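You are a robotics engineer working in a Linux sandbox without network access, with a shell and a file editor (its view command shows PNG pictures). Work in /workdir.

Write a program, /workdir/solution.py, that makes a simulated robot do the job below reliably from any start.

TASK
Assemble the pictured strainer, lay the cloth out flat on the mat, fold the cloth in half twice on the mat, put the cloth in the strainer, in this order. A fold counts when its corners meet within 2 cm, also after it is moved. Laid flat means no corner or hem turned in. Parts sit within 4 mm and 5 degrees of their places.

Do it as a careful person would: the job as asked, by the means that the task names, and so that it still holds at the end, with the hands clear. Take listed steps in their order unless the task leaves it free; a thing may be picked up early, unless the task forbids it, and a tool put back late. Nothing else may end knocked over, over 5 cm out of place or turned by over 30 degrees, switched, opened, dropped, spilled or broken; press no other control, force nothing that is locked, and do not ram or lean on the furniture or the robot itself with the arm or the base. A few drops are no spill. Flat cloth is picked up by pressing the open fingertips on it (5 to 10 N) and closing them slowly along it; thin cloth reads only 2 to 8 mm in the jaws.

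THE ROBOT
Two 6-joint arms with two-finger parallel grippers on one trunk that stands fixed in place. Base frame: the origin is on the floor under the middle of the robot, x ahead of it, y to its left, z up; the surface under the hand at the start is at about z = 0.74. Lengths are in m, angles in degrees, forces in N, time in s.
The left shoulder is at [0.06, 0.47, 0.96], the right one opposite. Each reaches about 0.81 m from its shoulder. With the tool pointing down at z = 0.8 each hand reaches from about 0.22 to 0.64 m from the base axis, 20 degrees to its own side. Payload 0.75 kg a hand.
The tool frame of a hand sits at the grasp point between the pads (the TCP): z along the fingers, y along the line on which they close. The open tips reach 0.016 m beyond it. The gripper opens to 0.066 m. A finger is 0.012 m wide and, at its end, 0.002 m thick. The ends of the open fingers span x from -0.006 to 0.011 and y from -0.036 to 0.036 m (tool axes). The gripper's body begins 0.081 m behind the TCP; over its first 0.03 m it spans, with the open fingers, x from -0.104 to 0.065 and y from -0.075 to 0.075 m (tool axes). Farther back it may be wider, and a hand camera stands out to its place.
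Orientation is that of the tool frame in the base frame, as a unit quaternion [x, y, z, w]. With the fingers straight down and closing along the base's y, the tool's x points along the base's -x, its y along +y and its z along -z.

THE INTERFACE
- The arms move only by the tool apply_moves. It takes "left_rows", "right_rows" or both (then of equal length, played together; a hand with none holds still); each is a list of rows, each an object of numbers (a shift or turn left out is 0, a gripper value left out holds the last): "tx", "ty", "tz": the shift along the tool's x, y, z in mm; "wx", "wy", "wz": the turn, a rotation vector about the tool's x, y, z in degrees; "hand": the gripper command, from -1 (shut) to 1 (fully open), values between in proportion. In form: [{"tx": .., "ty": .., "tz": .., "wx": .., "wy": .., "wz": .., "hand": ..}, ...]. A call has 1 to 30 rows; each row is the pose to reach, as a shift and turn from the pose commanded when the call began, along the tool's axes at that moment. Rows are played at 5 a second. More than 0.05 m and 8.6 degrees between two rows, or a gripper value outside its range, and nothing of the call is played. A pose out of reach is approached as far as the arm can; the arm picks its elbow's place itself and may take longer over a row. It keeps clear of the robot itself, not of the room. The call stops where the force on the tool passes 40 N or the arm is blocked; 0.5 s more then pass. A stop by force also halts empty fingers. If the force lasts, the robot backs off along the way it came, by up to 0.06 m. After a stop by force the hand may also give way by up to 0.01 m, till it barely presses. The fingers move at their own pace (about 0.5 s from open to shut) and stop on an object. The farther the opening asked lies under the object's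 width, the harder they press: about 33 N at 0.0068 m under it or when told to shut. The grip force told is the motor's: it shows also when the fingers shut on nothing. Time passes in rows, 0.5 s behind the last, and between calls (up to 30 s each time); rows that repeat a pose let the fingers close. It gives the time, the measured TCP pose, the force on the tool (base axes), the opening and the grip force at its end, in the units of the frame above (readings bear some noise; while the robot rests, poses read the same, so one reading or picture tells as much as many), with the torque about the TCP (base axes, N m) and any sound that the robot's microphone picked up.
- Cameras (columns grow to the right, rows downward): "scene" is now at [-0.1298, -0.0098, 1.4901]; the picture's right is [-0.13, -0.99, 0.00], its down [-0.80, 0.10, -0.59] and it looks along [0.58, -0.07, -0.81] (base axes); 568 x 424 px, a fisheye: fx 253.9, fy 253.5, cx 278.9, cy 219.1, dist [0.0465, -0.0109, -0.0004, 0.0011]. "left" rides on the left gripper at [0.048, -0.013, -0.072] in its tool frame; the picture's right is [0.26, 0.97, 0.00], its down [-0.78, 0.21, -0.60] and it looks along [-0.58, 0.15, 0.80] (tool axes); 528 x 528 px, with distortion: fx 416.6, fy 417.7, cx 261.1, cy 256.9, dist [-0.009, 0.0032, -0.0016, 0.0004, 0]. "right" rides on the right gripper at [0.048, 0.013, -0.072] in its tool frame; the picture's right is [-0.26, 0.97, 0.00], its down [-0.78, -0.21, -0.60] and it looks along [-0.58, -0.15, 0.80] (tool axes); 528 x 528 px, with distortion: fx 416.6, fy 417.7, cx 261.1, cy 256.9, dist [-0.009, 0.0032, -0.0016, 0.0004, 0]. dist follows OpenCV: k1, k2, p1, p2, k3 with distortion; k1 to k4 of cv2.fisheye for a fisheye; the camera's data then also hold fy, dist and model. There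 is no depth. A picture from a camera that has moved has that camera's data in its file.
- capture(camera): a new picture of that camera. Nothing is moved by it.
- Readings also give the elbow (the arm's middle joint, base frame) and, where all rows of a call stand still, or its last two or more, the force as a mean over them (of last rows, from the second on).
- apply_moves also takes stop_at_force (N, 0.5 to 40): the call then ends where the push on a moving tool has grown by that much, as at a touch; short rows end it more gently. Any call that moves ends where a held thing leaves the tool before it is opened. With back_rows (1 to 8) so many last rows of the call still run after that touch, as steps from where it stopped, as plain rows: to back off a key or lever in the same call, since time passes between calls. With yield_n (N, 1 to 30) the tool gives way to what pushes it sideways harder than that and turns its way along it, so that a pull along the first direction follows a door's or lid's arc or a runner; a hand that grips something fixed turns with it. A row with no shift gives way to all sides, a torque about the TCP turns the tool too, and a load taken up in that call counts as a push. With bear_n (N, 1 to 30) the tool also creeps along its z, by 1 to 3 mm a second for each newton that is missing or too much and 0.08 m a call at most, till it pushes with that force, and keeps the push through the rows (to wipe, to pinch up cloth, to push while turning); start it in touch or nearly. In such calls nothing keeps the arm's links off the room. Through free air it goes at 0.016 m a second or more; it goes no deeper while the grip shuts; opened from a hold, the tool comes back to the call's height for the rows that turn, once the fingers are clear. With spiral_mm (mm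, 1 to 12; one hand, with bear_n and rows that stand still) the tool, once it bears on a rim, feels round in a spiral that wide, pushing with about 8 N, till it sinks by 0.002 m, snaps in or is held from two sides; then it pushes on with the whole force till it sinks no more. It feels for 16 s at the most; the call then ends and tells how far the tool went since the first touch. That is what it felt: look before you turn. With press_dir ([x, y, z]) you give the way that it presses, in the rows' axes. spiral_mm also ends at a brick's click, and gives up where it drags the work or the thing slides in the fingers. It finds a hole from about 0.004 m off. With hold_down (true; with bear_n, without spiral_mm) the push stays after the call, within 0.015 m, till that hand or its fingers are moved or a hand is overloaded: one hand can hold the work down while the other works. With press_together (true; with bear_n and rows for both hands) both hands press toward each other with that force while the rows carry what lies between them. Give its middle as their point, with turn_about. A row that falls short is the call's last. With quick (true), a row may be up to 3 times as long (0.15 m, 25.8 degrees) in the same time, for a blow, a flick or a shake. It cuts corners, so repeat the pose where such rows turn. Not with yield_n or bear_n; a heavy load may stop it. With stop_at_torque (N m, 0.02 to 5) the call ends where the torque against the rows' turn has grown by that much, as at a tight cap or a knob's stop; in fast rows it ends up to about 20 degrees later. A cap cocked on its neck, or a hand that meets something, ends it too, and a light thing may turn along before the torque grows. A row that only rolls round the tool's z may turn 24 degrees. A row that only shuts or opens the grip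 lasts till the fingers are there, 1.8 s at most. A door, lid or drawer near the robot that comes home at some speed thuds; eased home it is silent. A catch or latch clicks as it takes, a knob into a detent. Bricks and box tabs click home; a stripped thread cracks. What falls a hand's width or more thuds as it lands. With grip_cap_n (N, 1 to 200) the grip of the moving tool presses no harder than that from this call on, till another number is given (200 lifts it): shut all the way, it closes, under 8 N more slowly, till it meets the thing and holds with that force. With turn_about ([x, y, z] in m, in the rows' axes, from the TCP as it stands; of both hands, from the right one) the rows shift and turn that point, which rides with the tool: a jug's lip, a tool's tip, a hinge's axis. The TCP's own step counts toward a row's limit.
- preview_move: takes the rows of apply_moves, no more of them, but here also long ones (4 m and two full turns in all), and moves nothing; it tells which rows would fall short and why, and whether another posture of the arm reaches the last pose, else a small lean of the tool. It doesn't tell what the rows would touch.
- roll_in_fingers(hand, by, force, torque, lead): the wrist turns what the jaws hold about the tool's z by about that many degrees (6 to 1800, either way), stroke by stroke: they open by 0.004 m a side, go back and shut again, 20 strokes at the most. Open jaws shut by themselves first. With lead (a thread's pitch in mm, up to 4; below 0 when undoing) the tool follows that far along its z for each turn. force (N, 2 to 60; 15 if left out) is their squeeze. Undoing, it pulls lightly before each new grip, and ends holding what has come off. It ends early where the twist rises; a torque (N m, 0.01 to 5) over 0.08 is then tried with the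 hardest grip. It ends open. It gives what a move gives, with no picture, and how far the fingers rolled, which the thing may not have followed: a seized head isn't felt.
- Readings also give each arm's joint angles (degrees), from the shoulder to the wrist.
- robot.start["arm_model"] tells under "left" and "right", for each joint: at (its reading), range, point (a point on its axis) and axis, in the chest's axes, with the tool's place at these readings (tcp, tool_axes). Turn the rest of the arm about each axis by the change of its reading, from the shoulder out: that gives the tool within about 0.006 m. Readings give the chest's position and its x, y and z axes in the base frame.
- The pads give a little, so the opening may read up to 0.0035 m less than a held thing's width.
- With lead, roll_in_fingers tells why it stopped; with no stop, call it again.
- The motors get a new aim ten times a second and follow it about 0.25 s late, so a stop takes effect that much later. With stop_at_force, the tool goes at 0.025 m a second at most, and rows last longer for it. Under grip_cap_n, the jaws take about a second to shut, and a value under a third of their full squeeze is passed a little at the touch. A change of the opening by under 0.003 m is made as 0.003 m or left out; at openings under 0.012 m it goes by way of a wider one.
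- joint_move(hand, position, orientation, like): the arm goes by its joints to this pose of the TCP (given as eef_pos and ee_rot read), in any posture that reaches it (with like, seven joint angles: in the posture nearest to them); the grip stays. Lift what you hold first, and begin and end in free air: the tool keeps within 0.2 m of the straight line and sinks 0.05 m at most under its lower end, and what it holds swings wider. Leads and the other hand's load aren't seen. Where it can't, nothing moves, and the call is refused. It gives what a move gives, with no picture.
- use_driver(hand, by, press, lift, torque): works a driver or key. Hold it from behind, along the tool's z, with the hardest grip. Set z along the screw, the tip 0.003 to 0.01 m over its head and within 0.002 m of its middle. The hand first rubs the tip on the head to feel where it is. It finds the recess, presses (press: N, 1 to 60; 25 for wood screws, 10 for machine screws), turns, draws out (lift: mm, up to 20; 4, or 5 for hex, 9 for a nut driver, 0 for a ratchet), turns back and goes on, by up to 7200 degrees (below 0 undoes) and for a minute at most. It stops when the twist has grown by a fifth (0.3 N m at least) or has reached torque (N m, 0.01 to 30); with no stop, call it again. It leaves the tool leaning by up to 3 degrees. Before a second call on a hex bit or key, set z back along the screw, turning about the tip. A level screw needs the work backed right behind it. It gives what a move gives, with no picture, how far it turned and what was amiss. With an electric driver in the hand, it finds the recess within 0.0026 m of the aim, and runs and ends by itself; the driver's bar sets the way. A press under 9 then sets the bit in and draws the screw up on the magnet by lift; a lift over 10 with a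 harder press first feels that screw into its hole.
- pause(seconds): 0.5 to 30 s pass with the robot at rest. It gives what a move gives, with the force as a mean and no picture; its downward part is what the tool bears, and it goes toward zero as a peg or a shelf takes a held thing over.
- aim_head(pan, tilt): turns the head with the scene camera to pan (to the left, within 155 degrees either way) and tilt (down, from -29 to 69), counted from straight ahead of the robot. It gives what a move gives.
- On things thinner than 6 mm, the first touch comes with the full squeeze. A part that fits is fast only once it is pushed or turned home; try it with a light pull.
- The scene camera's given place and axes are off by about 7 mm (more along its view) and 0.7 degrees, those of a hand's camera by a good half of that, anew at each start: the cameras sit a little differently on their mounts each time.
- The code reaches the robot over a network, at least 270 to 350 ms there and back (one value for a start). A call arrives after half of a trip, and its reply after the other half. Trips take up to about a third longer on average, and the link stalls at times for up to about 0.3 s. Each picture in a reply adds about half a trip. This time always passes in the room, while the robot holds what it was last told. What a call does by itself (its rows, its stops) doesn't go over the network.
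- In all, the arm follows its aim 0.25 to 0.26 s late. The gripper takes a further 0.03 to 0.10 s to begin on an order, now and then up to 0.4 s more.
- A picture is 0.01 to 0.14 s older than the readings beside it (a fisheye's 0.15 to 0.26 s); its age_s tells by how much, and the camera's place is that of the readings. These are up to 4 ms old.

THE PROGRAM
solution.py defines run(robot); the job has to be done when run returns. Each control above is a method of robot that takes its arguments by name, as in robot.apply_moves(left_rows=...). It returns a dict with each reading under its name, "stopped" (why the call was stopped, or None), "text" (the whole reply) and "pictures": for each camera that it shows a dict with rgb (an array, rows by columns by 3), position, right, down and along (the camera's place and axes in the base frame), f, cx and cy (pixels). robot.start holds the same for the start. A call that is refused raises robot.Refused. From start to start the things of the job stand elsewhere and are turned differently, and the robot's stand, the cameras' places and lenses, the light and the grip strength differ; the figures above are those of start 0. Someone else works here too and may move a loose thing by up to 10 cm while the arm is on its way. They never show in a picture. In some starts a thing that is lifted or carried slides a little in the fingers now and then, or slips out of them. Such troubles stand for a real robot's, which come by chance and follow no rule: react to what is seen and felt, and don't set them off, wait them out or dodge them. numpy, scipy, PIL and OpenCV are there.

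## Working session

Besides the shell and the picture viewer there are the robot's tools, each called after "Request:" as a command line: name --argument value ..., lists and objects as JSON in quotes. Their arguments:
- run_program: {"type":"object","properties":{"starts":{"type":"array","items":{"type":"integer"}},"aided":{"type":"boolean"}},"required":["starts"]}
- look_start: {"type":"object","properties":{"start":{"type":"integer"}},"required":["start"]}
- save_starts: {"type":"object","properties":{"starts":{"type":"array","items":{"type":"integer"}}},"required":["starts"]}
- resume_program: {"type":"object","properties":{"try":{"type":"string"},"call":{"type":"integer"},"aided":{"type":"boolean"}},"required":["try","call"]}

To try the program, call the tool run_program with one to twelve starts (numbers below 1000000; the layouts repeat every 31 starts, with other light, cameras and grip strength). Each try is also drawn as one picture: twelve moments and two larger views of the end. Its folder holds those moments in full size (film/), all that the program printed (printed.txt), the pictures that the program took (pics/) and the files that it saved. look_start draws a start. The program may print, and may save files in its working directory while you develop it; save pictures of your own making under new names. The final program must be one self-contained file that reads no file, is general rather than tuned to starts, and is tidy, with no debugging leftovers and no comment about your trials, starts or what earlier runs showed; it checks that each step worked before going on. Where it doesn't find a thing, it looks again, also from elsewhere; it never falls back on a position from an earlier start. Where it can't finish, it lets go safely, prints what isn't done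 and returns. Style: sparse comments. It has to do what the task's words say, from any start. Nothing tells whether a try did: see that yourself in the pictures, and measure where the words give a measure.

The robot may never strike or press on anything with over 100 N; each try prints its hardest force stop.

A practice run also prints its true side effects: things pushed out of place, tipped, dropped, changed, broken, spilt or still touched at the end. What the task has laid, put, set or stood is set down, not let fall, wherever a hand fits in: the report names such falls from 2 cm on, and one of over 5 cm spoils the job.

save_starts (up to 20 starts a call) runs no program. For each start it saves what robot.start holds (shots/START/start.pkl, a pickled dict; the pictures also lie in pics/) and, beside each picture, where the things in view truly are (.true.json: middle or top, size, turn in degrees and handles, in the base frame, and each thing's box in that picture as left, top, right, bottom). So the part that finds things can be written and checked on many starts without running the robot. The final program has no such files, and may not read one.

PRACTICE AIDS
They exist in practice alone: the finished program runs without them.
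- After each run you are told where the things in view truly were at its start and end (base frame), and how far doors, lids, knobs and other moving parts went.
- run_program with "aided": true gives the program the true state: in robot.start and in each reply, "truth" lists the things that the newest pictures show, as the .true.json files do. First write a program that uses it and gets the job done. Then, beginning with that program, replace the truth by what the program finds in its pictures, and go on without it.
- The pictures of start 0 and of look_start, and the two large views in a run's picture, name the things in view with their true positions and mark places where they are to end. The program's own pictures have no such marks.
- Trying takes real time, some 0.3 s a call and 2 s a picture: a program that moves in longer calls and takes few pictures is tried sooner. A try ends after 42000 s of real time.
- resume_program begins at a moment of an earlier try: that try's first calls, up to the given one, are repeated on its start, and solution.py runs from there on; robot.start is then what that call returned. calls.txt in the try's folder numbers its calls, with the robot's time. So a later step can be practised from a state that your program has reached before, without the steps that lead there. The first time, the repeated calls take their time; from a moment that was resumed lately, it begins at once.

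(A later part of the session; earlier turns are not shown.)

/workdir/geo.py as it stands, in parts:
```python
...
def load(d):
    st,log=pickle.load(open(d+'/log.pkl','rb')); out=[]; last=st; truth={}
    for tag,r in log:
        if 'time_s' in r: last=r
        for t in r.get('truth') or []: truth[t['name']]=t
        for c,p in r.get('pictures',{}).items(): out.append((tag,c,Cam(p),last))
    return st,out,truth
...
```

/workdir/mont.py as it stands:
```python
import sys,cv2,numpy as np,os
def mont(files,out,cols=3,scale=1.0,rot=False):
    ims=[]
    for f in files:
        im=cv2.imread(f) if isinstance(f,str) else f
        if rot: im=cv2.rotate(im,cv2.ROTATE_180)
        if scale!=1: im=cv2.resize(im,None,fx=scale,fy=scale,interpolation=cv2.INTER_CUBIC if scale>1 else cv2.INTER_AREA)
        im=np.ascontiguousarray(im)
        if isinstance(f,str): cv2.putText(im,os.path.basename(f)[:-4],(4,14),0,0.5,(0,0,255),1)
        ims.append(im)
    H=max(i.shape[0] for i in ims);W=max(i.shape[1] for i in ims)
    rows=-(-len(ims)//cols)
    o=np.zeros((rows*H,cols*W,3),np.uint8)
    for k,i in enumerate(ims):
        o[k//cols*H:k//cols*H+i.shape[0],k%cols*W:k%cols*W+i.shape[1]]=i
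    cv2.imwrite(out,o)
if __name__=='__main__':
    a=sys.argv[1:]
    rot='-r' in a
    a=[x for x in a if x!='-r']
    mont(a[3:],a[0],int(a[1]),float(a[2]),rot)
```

View /workdir/runs/007_start4/film.png

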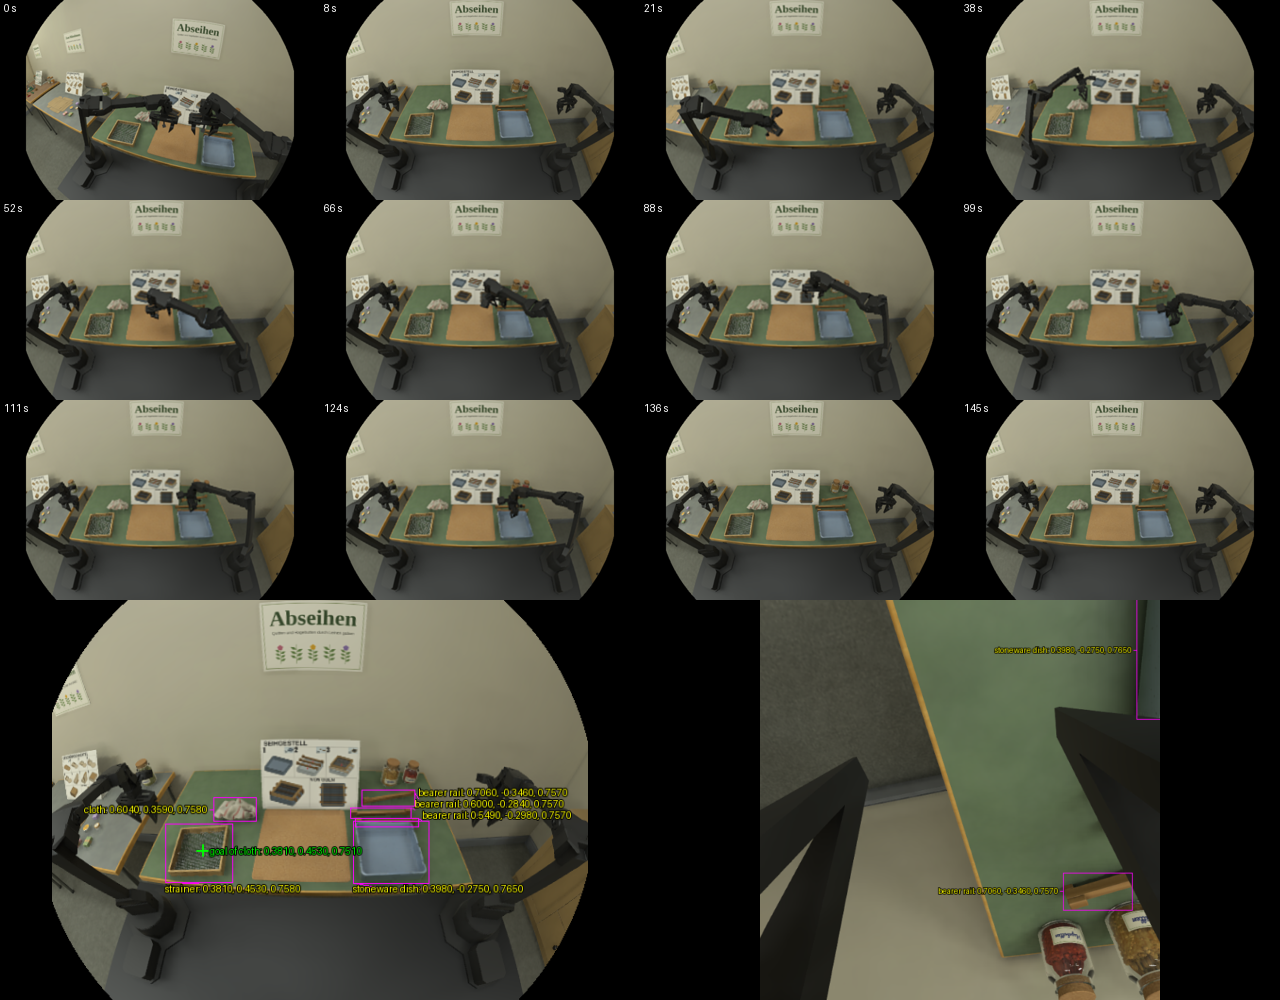

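```bash
cd /workdir && cat > an5.py <<'E'
import pickle,numpy as np,sys
np.set_printoptions(suppress=True,precision=2,linewidth=200)
for s in sys.argv[1:]:
    start,calls,notes=pickle.load(open(f'runs/{s}/log.pkl','rb'))
    prev=None
    for tag,n,k in notes:
        if tag=='play' and k['arm']=='right' and n>46:
            if prev is not None:
                print(n,k['n'],'daim',np.degrees(k['aim']-prev['aim']),'dq',np.degrees(k['q']-prev['q']),'aim-q',np.degrees(k['aim']-k['q']),'err',np.degrees(k['goal']-k['q']))
            prev=k
E
python3 an5.py 007_start1 007_start4 | cut -c1-220 | head -80
```

```text
48 1 daim [ 0.16 -0.26 -0.18  0.76 -0.3   0.  ] dq [ 0.01 -0.04 -0.24  0.7   0.09  0.  ] aim-q [ 0.42 -1.59 -1.21  0.08  0.17 -0.02] err [ 0.15 -0.22  0.05 -0.3  -0.21  0.18]
49 1 daim [ 0.15 -0.22  0.56 -0.65 -0.21  0.  ] dq [ 0.21 -0.08 -0.03 -0.4  -0.33  0.  ] aim-q [ 0.37 -1.73 -0.62 -0.16  0.29 -0.02] err [-0.05 -0.14  0.09  0.1   0.12  0.18]
50 3 daim [  6.2  -22.14  25.25   0.09  -2.46   6.86] dq [  6.38 -22.1   24.43  -0.21  -2.48   6.6 ] aim-q [ 0.18 -1.77  0.2   0.13  0.31  0.24] err [ 0.01 -0.56  0.37  0.3   0.44  0.04]
51 3 daim [-0.02  5.32  3.46 -0.02 -7.73  0.02] dq [-0.06  3.88  3.57 -0.03 -7.21  0.  ] aim-q [ 0.22 -0.33  0.09  0.13 -0.21  0.26] err [ 0.05 -0.13  0.22  0.31 -0.08  0.06]
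52 1 daim [ 0.05 -1.01  0.22  0.66  0.    0.  ] dq [ 0.05  0.05  0.19  0.43 -0.03 -0.  ] aim-q [ 0.22 -1.38  0.12  0.37 -0.18  0.26] err [-0.   -0.17  0.03 -0.12 -0.05  0.06]
53 1 daim [ 0.   -0.17  0.    0.    0.    0.  ] dq [-0.02 -0.26  0.05  0.19  0.12  0.1 ] aim-q [ 0.24 -1.3   0.07  0.18 -0.3   0.16] err [ 0.02  0.09 -0.02 -0.31 -0.17 -0.04]
54 1 daim [ 0.    0.82  0.   -0.66 -0.17  0.  ] dq [ 0.03 -0.17  0.16 -0.19 -0.29 -0.  ] aim-q [ 0.21 -0.3  -0.09 -0.29 -0.17  0.16] err [-0.01  0.26 -0.18 -0.12  0.13 -0.04]
55 1 daim [ 0.    0.26 -0.79 -0.12  0.35  0.  ] dq [-0.    0.52 -0.27 -0.    0.41 -0.1 ] aim-q [ 0.21 -0.56 -0.61 -0.42 -0.24  0.26] err [-0.01 -0.25  0.09 -0.12 -0.29  0.06]
56 6 daim [ -2.51  27.2  -52.51   0.17  24.74  -2.63] dq [ -2.01  27.24 -52.2   -0.2   24.43  -2.2 ] aim-q [-0.29 -0.6  -0.92 -0.04  0.07 -0.17] err [-0.12  0.09  0.04  0.13 -0.06  0.03]
57 3 daim [-0.01  2.33  4.54 -0.01 -6.4   0.01] dq [ 0.03  2.05  3.83 -0.19 -6.3  -0.  ] aim-q [-0.33 -0.33 -0.21  0.14 -0.02 -0.16] err [-0.16  0.37  0.01  0.31  0.11  0.04]
58 1 daim [-0.16  0.37  0.    0.66  0.33  0.  ] dq [-0.16  0.62  0.04  0.58  0.34  0.  ] aim-q [-0.34 -0.57 -0.25  0.22 -0.04 -0.16] err [-0.01 -0.24 -0.03 -0.26 -0.24  0.04]
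59 1 daim [ 0.   -1.13  0.   -0.61 -0.42  0.  ] dq [-0.07  0.01 -0.01 -0.29 -0.51  0.  ] aim-q [-0.27 -1.7  -0.23 -0.1   0.05 -0.16] err [ 0.06 -0.25 -0.01  0.02  0.28  0.04]
60 1 daim [ 0.35 -0.25  0.   -0.    0.46  0.  ] dq [-0.07 -0.01  0.1   0.01 -0.2  -0.  ] aim-q [ 0.15 -1.94 -0.33 -0.11  0.71 -0.16] err [ 0.13 -0.24 -0.11  0.01  0.47  0.04]
61 1 daim [ 0.13 -0.24 -0.72  0.    0.47  0.  ] dq [-0.01 -0.02 -0.39 -0.    1.32 -0.  ] aim-q [ 0.29 -2.17 -0.67 -0.11 -0.13 -0.16] err [ 0.14 -0.22  0.28  0.01 -0.84  0.04]
62 2 daim [  1.02 -10.88  11.97  -0.05  -0.64   1.4 ] dq [  0.96 -10.9   11.05  -0.21  -0.96   0.9 ] aim-q [ 0.34 -2.14  0.25  0.05  0.19  0.34] err [ 0.17 -0.54  0.47  0.23  0.1   0.14]
63 3 daim [-0.02  3.91  3.42 -0.01 -6.5   0.01] dq [ 0.01  2.17  3.9   0.   -6.29  0.1 ] aim-q [ 0.32 -0.4  -0.23  0.04 -0.02  0.25] err [ 0.15  0.18 -0.04  0.21  0.11  0.05]
64 1 daim [0.15 0.18 0.   0.56 0.33 0.  ] dq [ 0.18  0.23  0.09  0.39 -0.12  0.  ] aim-q [ 0.28 -0.45 -0.32  0.21  0.43  0.25] err [-0.04 -0.05 -0.12 -0.18  0.23  0.05]
65 1 daim [ 0.   -0.94 -0.74 -0.53  0.23  0.  ] dq [ 0.1   0.02 -0.09 -0.4   0.5   0.2 ] aim-q [ 0.18 -1.41 -0.97  0.08  0.16  0.05] err [-0.14 -0.08 -0.04  0.22 -0.27 -0.15]
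66 1 daim [-0.43 -0.08  0.    0.57 -0.45  0.  ] dq [-0.02 -0.03 -0.25  0.69 -0.03  0.  ] aim-q [-0.23 -1.47 -0.72 -0.05 -0.27  0.05] err [-0.12 -0.05  0.21 -0.47 -0.24 -0.15]
67 1 daim [-0.12 -0.05  0.72 -0.82 -0.24  0.  ] dq [-0.03  0.02 -0.05 -0.67 -0.27 -0.  ] aim-q [-0.33 -1.54  0.05 -0.2  -0.24  0.05] err [-0.1  -0.07  0.26  0.2   0.03 -0.15]
68 2 daim [ 3.36 -2.63 -4.76  0.23  6.93  2.93] dq [ 2.9  -2.4  -3.62  0.1   6.68  2.7 ] aim-q [ 0.14 -1.76 -1.09 -0.07  0.01  0.28] err [-0.03 -0.16 -0.15  0.11 -0.12  0.08]
69 3 daim [-0.01  3.89  4.15 -0.01 -6.53  0.01] dq [-0.05  2.27  3.62  0.08 -6.77 -0.  ] aim-q [ 0.17 -0.14 -0.56 -0.16  0.25  0.29] err [ 0.    0.44 -0.37  0.02  0.38  0.09]
70 1 daim [ 0.    0.44 -0.98  0.    0.6   0.  ] dq [ 0.01  0.52 -0.04  0.    0.36  0.  ] aim-q [ 0.17 -0.22 -1.51 -0.16  0.49  0.29] err [-0.   -0.08 -0.33  0.02  0.02  0.09]
71 1 daim [ 0.   -0.97 -0.33  0.    0.    0.  ] dq [ 0.01  0.01 -0.58 -0.1   0.41 -0.  ] aim-q [ 0.16 -1.2  -1.25 -0.06  0.08  0.29] err [-0.01 -0.09  0.25  0.11 -0.39  0.09]
72 3 daim [-13.6   -3.77  -2.22   0.01   5.67 -13.68] dq [-13.49  -3.68  -1.23   0.1    4.87 -13.1 ] aim-q [ 0.05 -1.29 -2.25 -0.16  0.88 -0.29] err [ 0.22  0.31 -1.31  0.02  0.76 -0.09]
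73 3 daim [-0.01  3.91  4.14 -0.01 -6.54  0.01] dq [-0.04  2.88  2.46 -0.12 -5.95 -0.3 ] aim-q [ 0.08 -0.26 -0.57 -0.05  0.29  0.02] err [ 0.25  0.32 -0.37  0.12  0.43  0.22]
74 1 daim [ 0.53  0.32 -0.98  0.47  0.65  0.  ] dq [0.29 0.37 0.08 0.09 0.3  0.  ] aim-q [ 0.32 -0.31 -1.64  0.33  0.64  0.02] err [-0.04 -0.05 -0.45  0.03  0.13  0.22]
75 1 daim [ 0.   -0.94 -0.45  0.    0.13  0.  ] dq [ 0.04  0.11 -0.8   0.32  0.6  -0.  ] aim-q [ 0.28 -1.35 -1.29  0.01  0.17  0.02] err [-0.08 -0.16  0.34 -0.29 -0.47  0.22]
76 1 daim [-0.32 -0.16  0.85 -0.64 -0.65  0.  ] dq [ 0.02  0.01 -0.04 -0.49 -0.53  0.  ] aim-q [-0.06 -1.52 -0.41 -0.13  0.05  0.02] err [-0.1  -0.17  0.38  0.21  0.06  0.22]
77 1 daim [-0.1  -0.17  0.38  0.56  0.    0.  ] dq [-0.03 -0.01  0.29  0.19 -0.1   0.  ] aim-q [-0.13 -1.69 -0.32  0.23  0.15  0.02] err [-0.07 -0.16  0.09  0.02  0.16  0.22]
78 12 daim [-42.99 -37.93  30.17   0.08   8.47  47.46] dq [-43.09 -38.6   29.99   0.3    8.61  46.9 ] aim-q [-0.03 -1.01 -0.14  0.01  0.02  0.58] err [ 0.14  0.04  0.09 -0.17 -0.11  0.38]
84 12 daim [0. 0. 0. 0. 0. 0.] dq [ 0.01 -0.22  0.5  -0.2  -0.19  0.4 ] aim-q [-0.03 -0.78 -0.63  0.2   0.21  0.18] err [ 0.14  0.26 -0.4   0.03  0.08 -0.02]
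49 3 daim [ 0.04  4.47  3.2   0.02 -6.62 -0.02] dq [ 0.01  3.04  3.51  0.21 -6.78 -0.5 ] aim-q [-0.22 -0.28 -0.31  0.02  0.18 -0.06] err [-0.05  0.17 -0.14 -0.29  0.31  0.14]
50 1 daim [-0.05  0.17 -0.75 -0.72  0.53  0.  ] dq [-0.    0.36 -0.11 -0.4   0.51 -0.  ] aim-q [-0.27 -0.48 -0.95 -0.3   0.2  -0.06] err [-0.05 -0.2  -0.03  0.11 -0.2   0.14]
51 1 daim [ 0.   -1.08  0.    0.   -0.38  0.  ] dq [-0.04  0.02 -0.13 -0.18 -0.26 -0.1 ] aim-q [-0.23 -1.58 -0.83 -0.12  0.08  0.04] err [-0.01 -0.22  0.1   0.29  0.06  0.24]
52 1 daim [ 0.   -0.22  0.6   0.64  0.    0.  ] dq [-0.02 -0.05 -0.01  0.19  0.21 -0.  ] aim-q [-0.21 -1.74 -0.22  0.32 -0.13  0.04] err [ 0.01 -0.17  0.11  0.09 -0.15  0.24]
53 1 daim [ 0.   -0.17  0.11  0.   -0.15  0.  ] dq [ 0.01 -0.16  0.    0.1  -0.21  0.  ] aim-q [-0.22 -1.75 -0.11  0.22 -0.07  0.04] err [ 0.   -0.    0.1  -0.01  0.06  0.24]
54 3 daim [  4.84 -22.88  24.15  -0.04  -0.62   4.87] dq [  4.27 -23.75  24.47   0.19  -0.94   4.7 ] aim-q [ 0.36 -0.88 -0.43 -0.    0.25  0.21] err [ 0.19  0.23 -0.26 -0.24  0.39  0.01]
55 3 daim [ 0.06  5.79  3.53  0.04 -8.27 -0.03] dq [ 0.04  4.95  3.21  0.22 -7.77 -0.1 ] aim-q [ 0.37 -0.04 -0.11 -0.19 -0.25  0.28] err [ 0.2   0.07  0.01 -0.41 -0.12  0.08]
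56 1 daim [ 0.2   0.07  0.   -0.76 -0.12  0.  ] dq [ 0.21  0.32  0.06 -0.8  -0.13  0.  ] aim-q [ 0.37 -0.29 -0.17 -0.15 -0.24  0.28] err [-0.01 -0.25 -0.05  0.39  0.02  0.08]
57 1 daim [ 0.   -1.13 -0.66  0.74  0.    0.  ] dq [ 0.07 -0.2  -0.18  0.39 -0.09  0.  ] aim-q [ 0.29 -1.22 -0.65  0.2  -0.14  0.28] err [-0.08 -0.05  0.13 -0.    0.11  0.08]
58 1 daim [-0.37  0.    0.64  0.    0.33  0.  ] dq [ 0.   -0.06  0.03  0.1   0.    0.3 ] aim-q [-0.08 -1.16 -0.04  0.1   0.18 -0.02] err [-0.08  0.01  0.1  -0.1   0.11 -0.22]
59 1 daim [-0.08  0.    0.1   0.    0.11  0.  ] dq [ 0.02 -0.07  0.19  0.01  0.43 -0.  ] aim-q [-0.18 -1.09 -0.13  0.09 -0.13 -0.02] err [-0.1   0.08 -0.09 -0.11 -0.32 -0.22]
60 5 daim [  1.14  26.6  -48.99  -0.05  21.98   1.08] dq [  0.74  25.48 -47.13  -0.03  21.18   0.8 ] aim-q [ 0.22  0.03 -1.98  0.06  0.67  0.27] err [ 0.05  0.62 -1.03 -0.19  0.54  0.07]
61 3 daim [ 0.03  2.79  4.11  0.01 -6.44 -0.01] dq [ 0.02  3.07  2.6   0.01 -5.93  0.  ] aim-q [ 0.23 -0.25 -0.47  0.07  0.16  0.25] err [ 0.06  0.36 -0.27 -0.18  0.3   0.05]
62 1 daim [ 0.06  0.36 -0.88 -0.53  0.52  0.  ] dq [ 0.02  0.58 -0.29 -0.09  0.62 -0.  ] aim-q [ 0.28 -0.46 -1.06 -0.37  0.06  0.25] err [ 0.04 -0.21  0.02 -0.08 -0.32  0.05]
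63 1 daim [ 0.  -1.1  0.   0.  -0.5  0. ] dq [ 0.01  0.04 -0.15 -0.3  -0.28  0.1 ] aim-q [ 0.26 -1.6  -0.91 -0.07 -0.17  0.15] err [ 0.03 -0.26  0.17  0.21 -0.04 -0.05]
64 1 daim [ 0.   -0.26  0.68  0.56  0.    0.  ] dq [-0.02 -0.11  0.11  0.39 -0.29  0.  ] aim-q [ 0.28 -1.75 -0.34  0.1   0.13  0.15] err [ 0.05 -0.15  0.07 -0.18  0.25 -0.05]
65 1 daim [ 0.05 -0.15  0.07 -0.53  0.43  0.  ] dq [ 0.01 -0.13  0.09 -0.2   0.5  -0.  ] aim-q [ 0.33 -1.77 -0.36 -0.23  0.06  0.15] err [ 0.05 -0.02 -0.02  0.02 -0.25 -0.05]
66 2 daim [  0.33 -10.77  10.09   0.14   0.87   0.46] dq [  0.32 -10.81   9.84  -0.09   0.56   0.1 ] aim-q [ 0.34 -1.73 -0.11 -0.01  0.37  0.51] err [ 0.17 -0.23  0.1   0.1   0.24  0.31]
67 3 daim [ 0.04  4.31  3.22  0.02 -6.74 -0.01] dq [ 0.06  2.8   3.4  -0.02 -6.23  0.3 ] aim-q [ 0.32 -0.22 -0.29  0.03 -0.14  0.2 ] err [ 0.15  0.27 -0.11  0.14 -0.01 -0.  ]
68 1 daim [ 0.15  0.27 -0.72  0.49  0.    0.  ] dq [ 0.05  0.46 -0.08  0.52 -0.04 -0.  ] aim-q [ 0.42 -0.41 -0.93 -0.   -0.1   0.2 ] err [ 0.1  -0.19 -0.03 -0.38  0.03 -0.  ]
69 1 daim [ 0.1  -1.08  0.   -0.73  0.    0.  ] dq [ 0.16  0.   -0.05 -0.72  0.09  0.1 ] aim-q [ 0.37 -1.49 -0.88 -0.01 -0.19  0.1 ] err [-0.06 -0.19  0.02  0.34 -0.06 -0.1 ]
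70 1 daim [-0.35 -0.19  0.    0.69  0.    0.  ] dq [ 0.02 -0.04 -0.02  0.71 -0.2  -0.  ] aim-q [ 0.01 -1.64 -0.86 -0.03  0.    0.1 ] err [-0.07 -0.15  0.04 -0.37  0.14 -0.1 ]
71 1 daim [-0.07 -0.15  0.   -0.72  0.36  0.  ] dq [-0.01 -0.3   0.03 -0.6   0.02 -0.  ] aim-q [-0.06 -1.5  -0.89 -0.15  0.34  0.1 ] err [-0.06  0.14  0.01  0.24  0.12 -0.1 ]
72 2 daim [ 3.32 -3.23 -3.13  0.22  6.35  3.22] dq [ 3.08 -3.31 -2.64 -0.1   6.28  3.  ] aim-q [ 0.18 -1.42 -1.38  0.18  0.42  0.32] err [ 0.01  0.09 -0.45  0.29  0.3   0.12]
73 3 daim [ 0.03  4.32  3.94  0.01 -6.75 -0.01] dq [ 0.05  3.06  2.87  0.02 -6.3   0.1 ] aim-q [ 0.16 -0.16 -0.31  0.17 -0.02  0.2 ] err [-0.01  0.33 -0.13  0.29  0.11  0.  ]
74 1 daim [ 0.    0.33 -0.74  0.64  0.33  0.  ] dq [-0.01  0.62 -0.18  0.79  0.4   0.  ] aim-q [ 0.18 -0.45 -0.86  0.02 -0.09  0.2 ] err [ 0.01 -0.29  0.06 -0.51 -0.29  0.  ]
75 1 daim [ 0.   -1.18  0.56 -0.86 -0.47  0.  ] dq [-0.01 -0.01 -0.09 -0.9  -0.29 -0.  ] aim-q [ 0.19 -1.61 -0.21  0.06 -0.27  0.2 ] err [ 0.02 -0.28  0.15  0.4  -0.    0.  ]
76 1 daim [ 0.   -0.28  0.15  0.75  0.    0.  ] dq [ 0.01 -0.18  0.04  0.4  -0.08  0.1 ] aim-q [ 0.17 -1.71 -0.1   0.41 -0.2   0.1 ] err [ 0.   -0.1   0.11 -0.01  0.08 -0.1 ]
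77 1 daim [ 0.   -0.1   0.11  0.    0.    0.  ] dq [ 0.01 -0.06  0.09  0.   -0.03  0.1 ] aim-q [ 0.16 -1.75 -0.09  0.4  -0.17  0.  ] err [-0.01 -0.04  0.02 -0.01  0.1  -0.2 ]
78 3 daim [-14.5   -1.35  -6.64   0.01   7.84 -14.55] dq [-14.56  -1.18  -6.     0.28   7.73 -14.3 ] aim-q [ 0.23 -1.93 -0.72  0.14 -0.07 -0.24] err [ 0.4  -0.4   0.21 -0.18 -0.19 -0.04]
79 3 daim [ 0.04  4.22  3.96  0.02 -6.67 -0.02] dq [ 0.08  2.92  2.99  0.23 -6.52 -0.4 ] aim-q [ 0.2  -0.62  0.24 -0.08 -0.22  0.14] err [ 0.37 -0.11  0.43 -0.39 -0.08  0.34]
80 1 daim [ 0.66 -1.    0.43 -0.81 -0.08  0.68] dq [ 0.58  0.01  0.67 -0.91 -0.32  0.6 ] aim-q [ 0.28 -1.63  0.    0.02  0.03  0.22] err [-0.21 -0.13 -0.24  0.52  0.24 -0.26]
81 1 daim [-0.44 -0.13 -0.86  0.87  0.47 -0.54] dq [ 0.03 -0.02 -0.1   0.71  0.41 -0.2 ] aim-q [-0.19 -1.74 -0.75  0.17  0.09 -0.12] err [-0.24 -0.11 -0.14 -0.19 -0.16 -0.06]
82 1 daim [-0.24 -0.11 -0.14 -0.54 -0.34  0.  ] dq [-0.11 -0.1  -0.09 -0.3  -0.1  -0.1 ] aim-q [-0.33 -1.75 -0.8  -0.07 -0.16 -0.02] err [-0.13 -0.01 -0.05  0.11 -0.07  0.04]
83 1 daim [-0.13  0.    0.    0.    0.    0.  ] dq [-0.13 -0.04 -0.08 -0.01 -0.01  0.  ] aim-q [-0.33 -1.71 -0.72 -0.06 -0.15 -0.02] err [-0.01  0.03  0.03  0.12 -0.06  0.04]
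84 12 daim [-36.42 -32.6   23.3    0.24  11.13  53.72] dq [-36.32 -33.11  22.59   0.09  11.    53.3 ] aim-q [-0.43 -1.2  -0.02  0.09 -0.02  0.4 ] err [-0.26 -0.13  0.21  0.19 -0.14  0.2 ]
90 12 daim [0. 0. 0. 0. 0. 0.] dq [-0.11 -0.13  0.19 -0.01  0.11  0.1 ] aim-q [-0.32 -1.07 -0.21  0.09 -0.13  0.3 ] err [-0.15 -0.01  0.02  0.19 -0.26  0.1 ]
```

```bash
cd /workdir && python3 mont.py v/a.png 4 0.6 runs/007_start1/pics/0[0-9][0-9]_*.png && ls runs/007_start1/pics | tr '\n' ' '
```

```text
000_left.json 000_left.png 000_right.json 000_right.png 000_scene.json 000_scene.png 006_scene.json 006_scene.png 008_left.json 008_left.png 011_left.json 011_left.png 013_left.json 013_left.png 016_left.json 016_left.png 018_left.json 018_left.png 022_left.json 022_left.png 024_left.json 024_left.png 027_left.json 027_left.png 031_right.json 031_right.png 033_right.json 033_right.png 036_right.json 036_right.png 038_right.json 038_right.png 041_right.json 041_right.png 043_right.json 043_right.png 048_right.json 048_right.png 050_right.json 050_right.png 052_right.json 052_right.png 055_right.json 055_right.png 099_scene.json 099_scene.png 101_left.json 101_left.png 103_left.json 103_left.png 
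```

View /workdir/v/a.png

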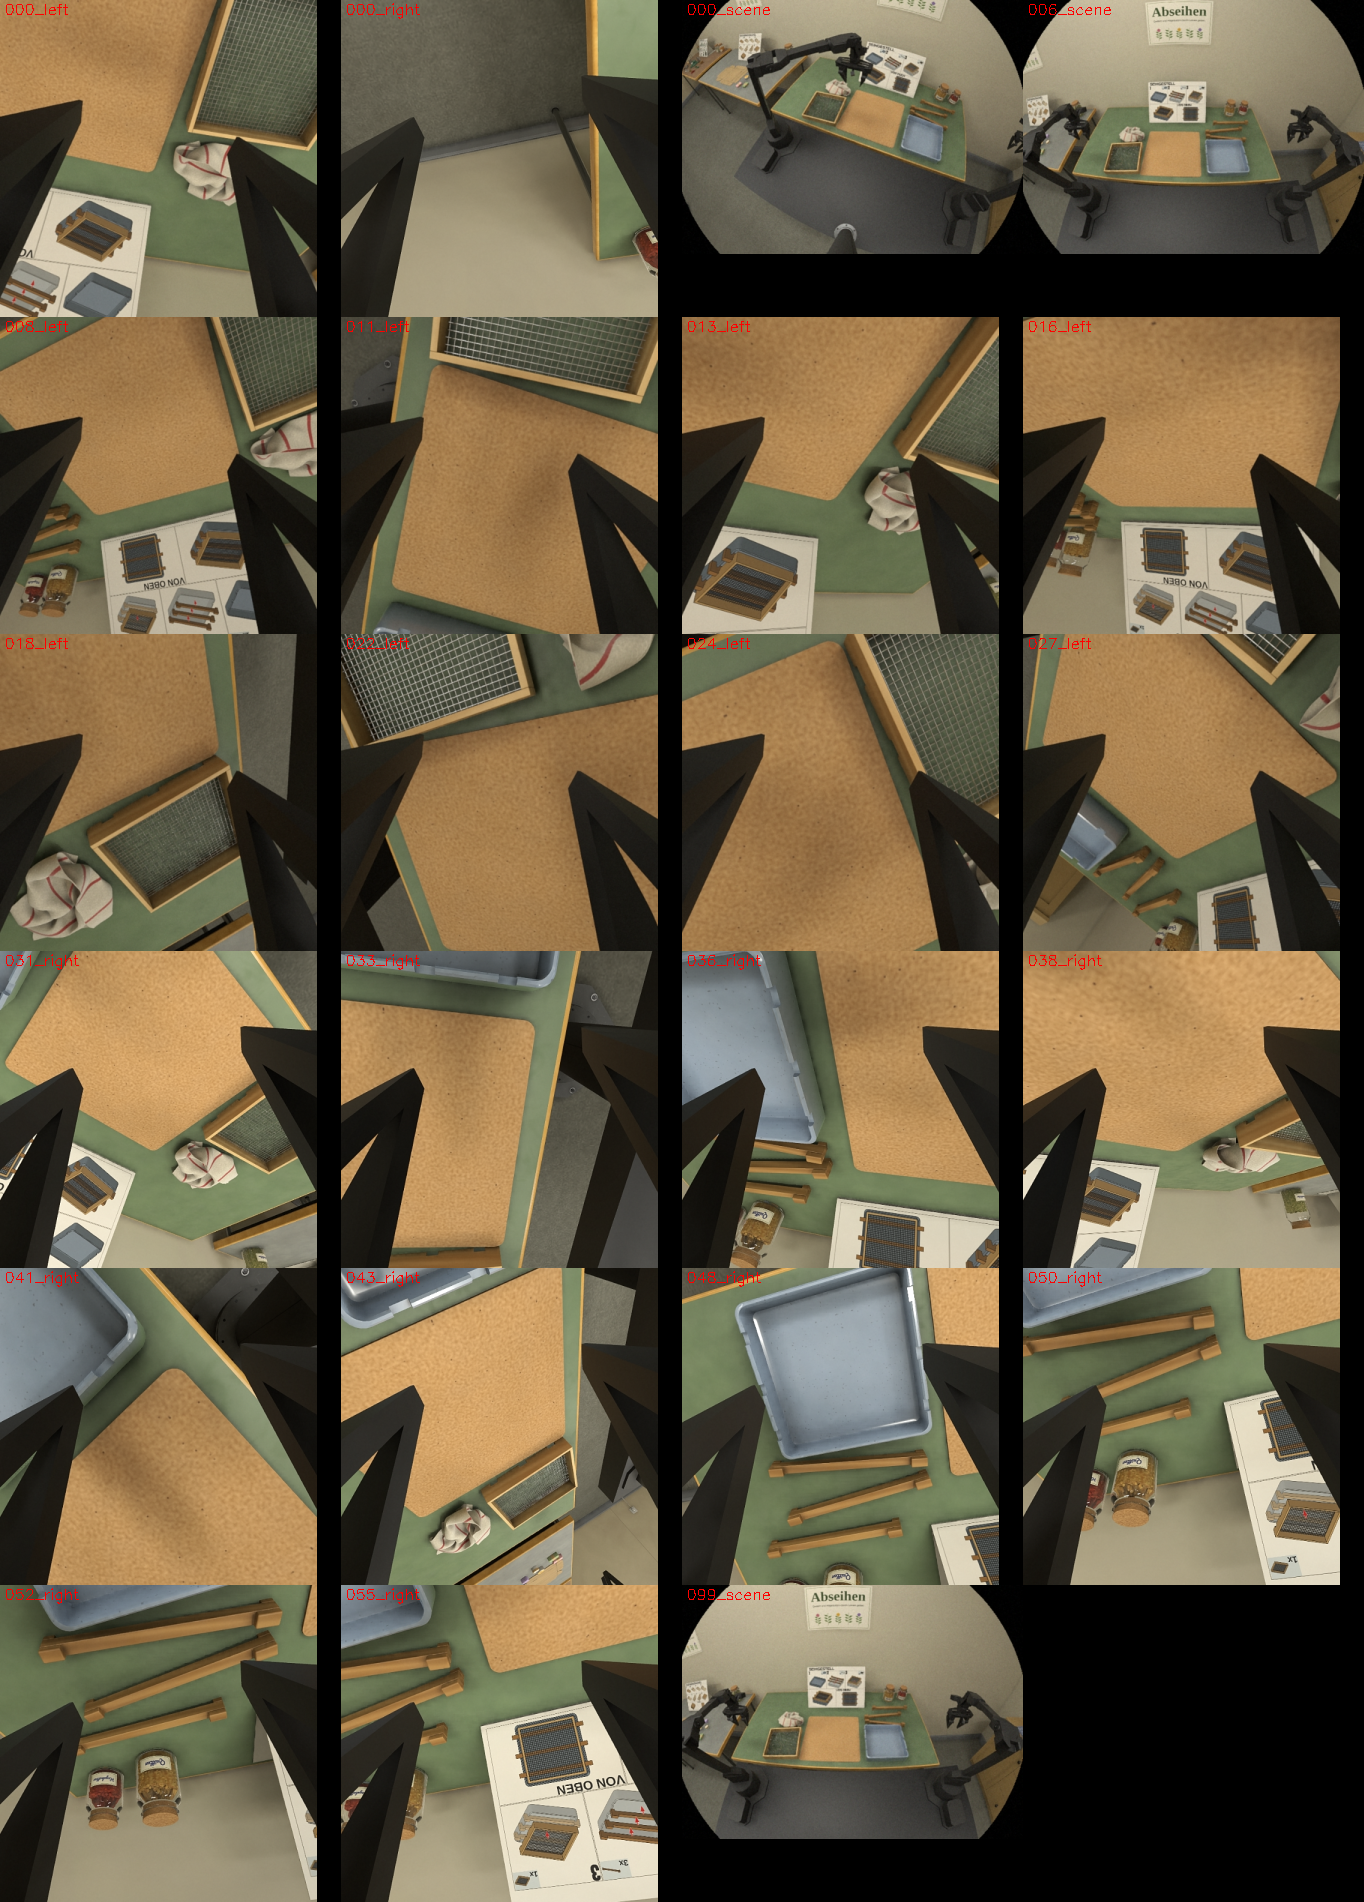

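```bash
cd /workdir && python3 - <<'E'
import pickle,numpy as np
start,calls,notes=pickle.load(open('runs/007_start1/log.pkl','rb'))
print(start['arm_model']['right']['range'])
import glob,json
for s in range(16):
    st=None
    out=[]
    for f in glob.glob(f'shots/{s}/pics/*.true.json'):
        d=json.load(open(f))
        d=d if isinstance(d,list) else d.get('things',d)
        for t in d:
            if t['name']=='leaflet': out=[t]
    print(s,out)
E
python3 mont.py v/a.png 4 0.65 runs/007_start*/pics/*_left.png >/dev/null; python3 mont.py v/a.png 4 0.65 $(for s in 0 1 4 9; do ls runs/007_start$s/pics/*_left.png | tail -2; done)
```

```text
[[-175.0, 175.0], [-104.0, 70.0], [0.0, 0.0], [2.0, 178.0], [-175.0, 175.0], [-105.0, 126.0], [-175.0, 175.0]]
0 []
1 []
2 [{'name': 'leaflet', 'centre': [0.794, 0.161, 0.873], 'size': [0.42, 0.193, 0.265], 'yaw': -94.0, 'tilt': 0, 'foot_top_z': [0.74, 1.005], 'box': [-13, 313, 282, 531]}]
3 []
4 [{'name': 'leaflet', 'centre': [0.728, 0.028, 0.873], 'size': [0.42, 0.193, 0.265], 'yaw': -90.0, 'tilt': 0, 'foot_top_z': [0.74, 1.005], 'box': [-13, 312, 274, 531]}]
5 []
6 []
7 []
8 []
9 []
10 []
11 []
12 []
13 []
14 []
15 []
```

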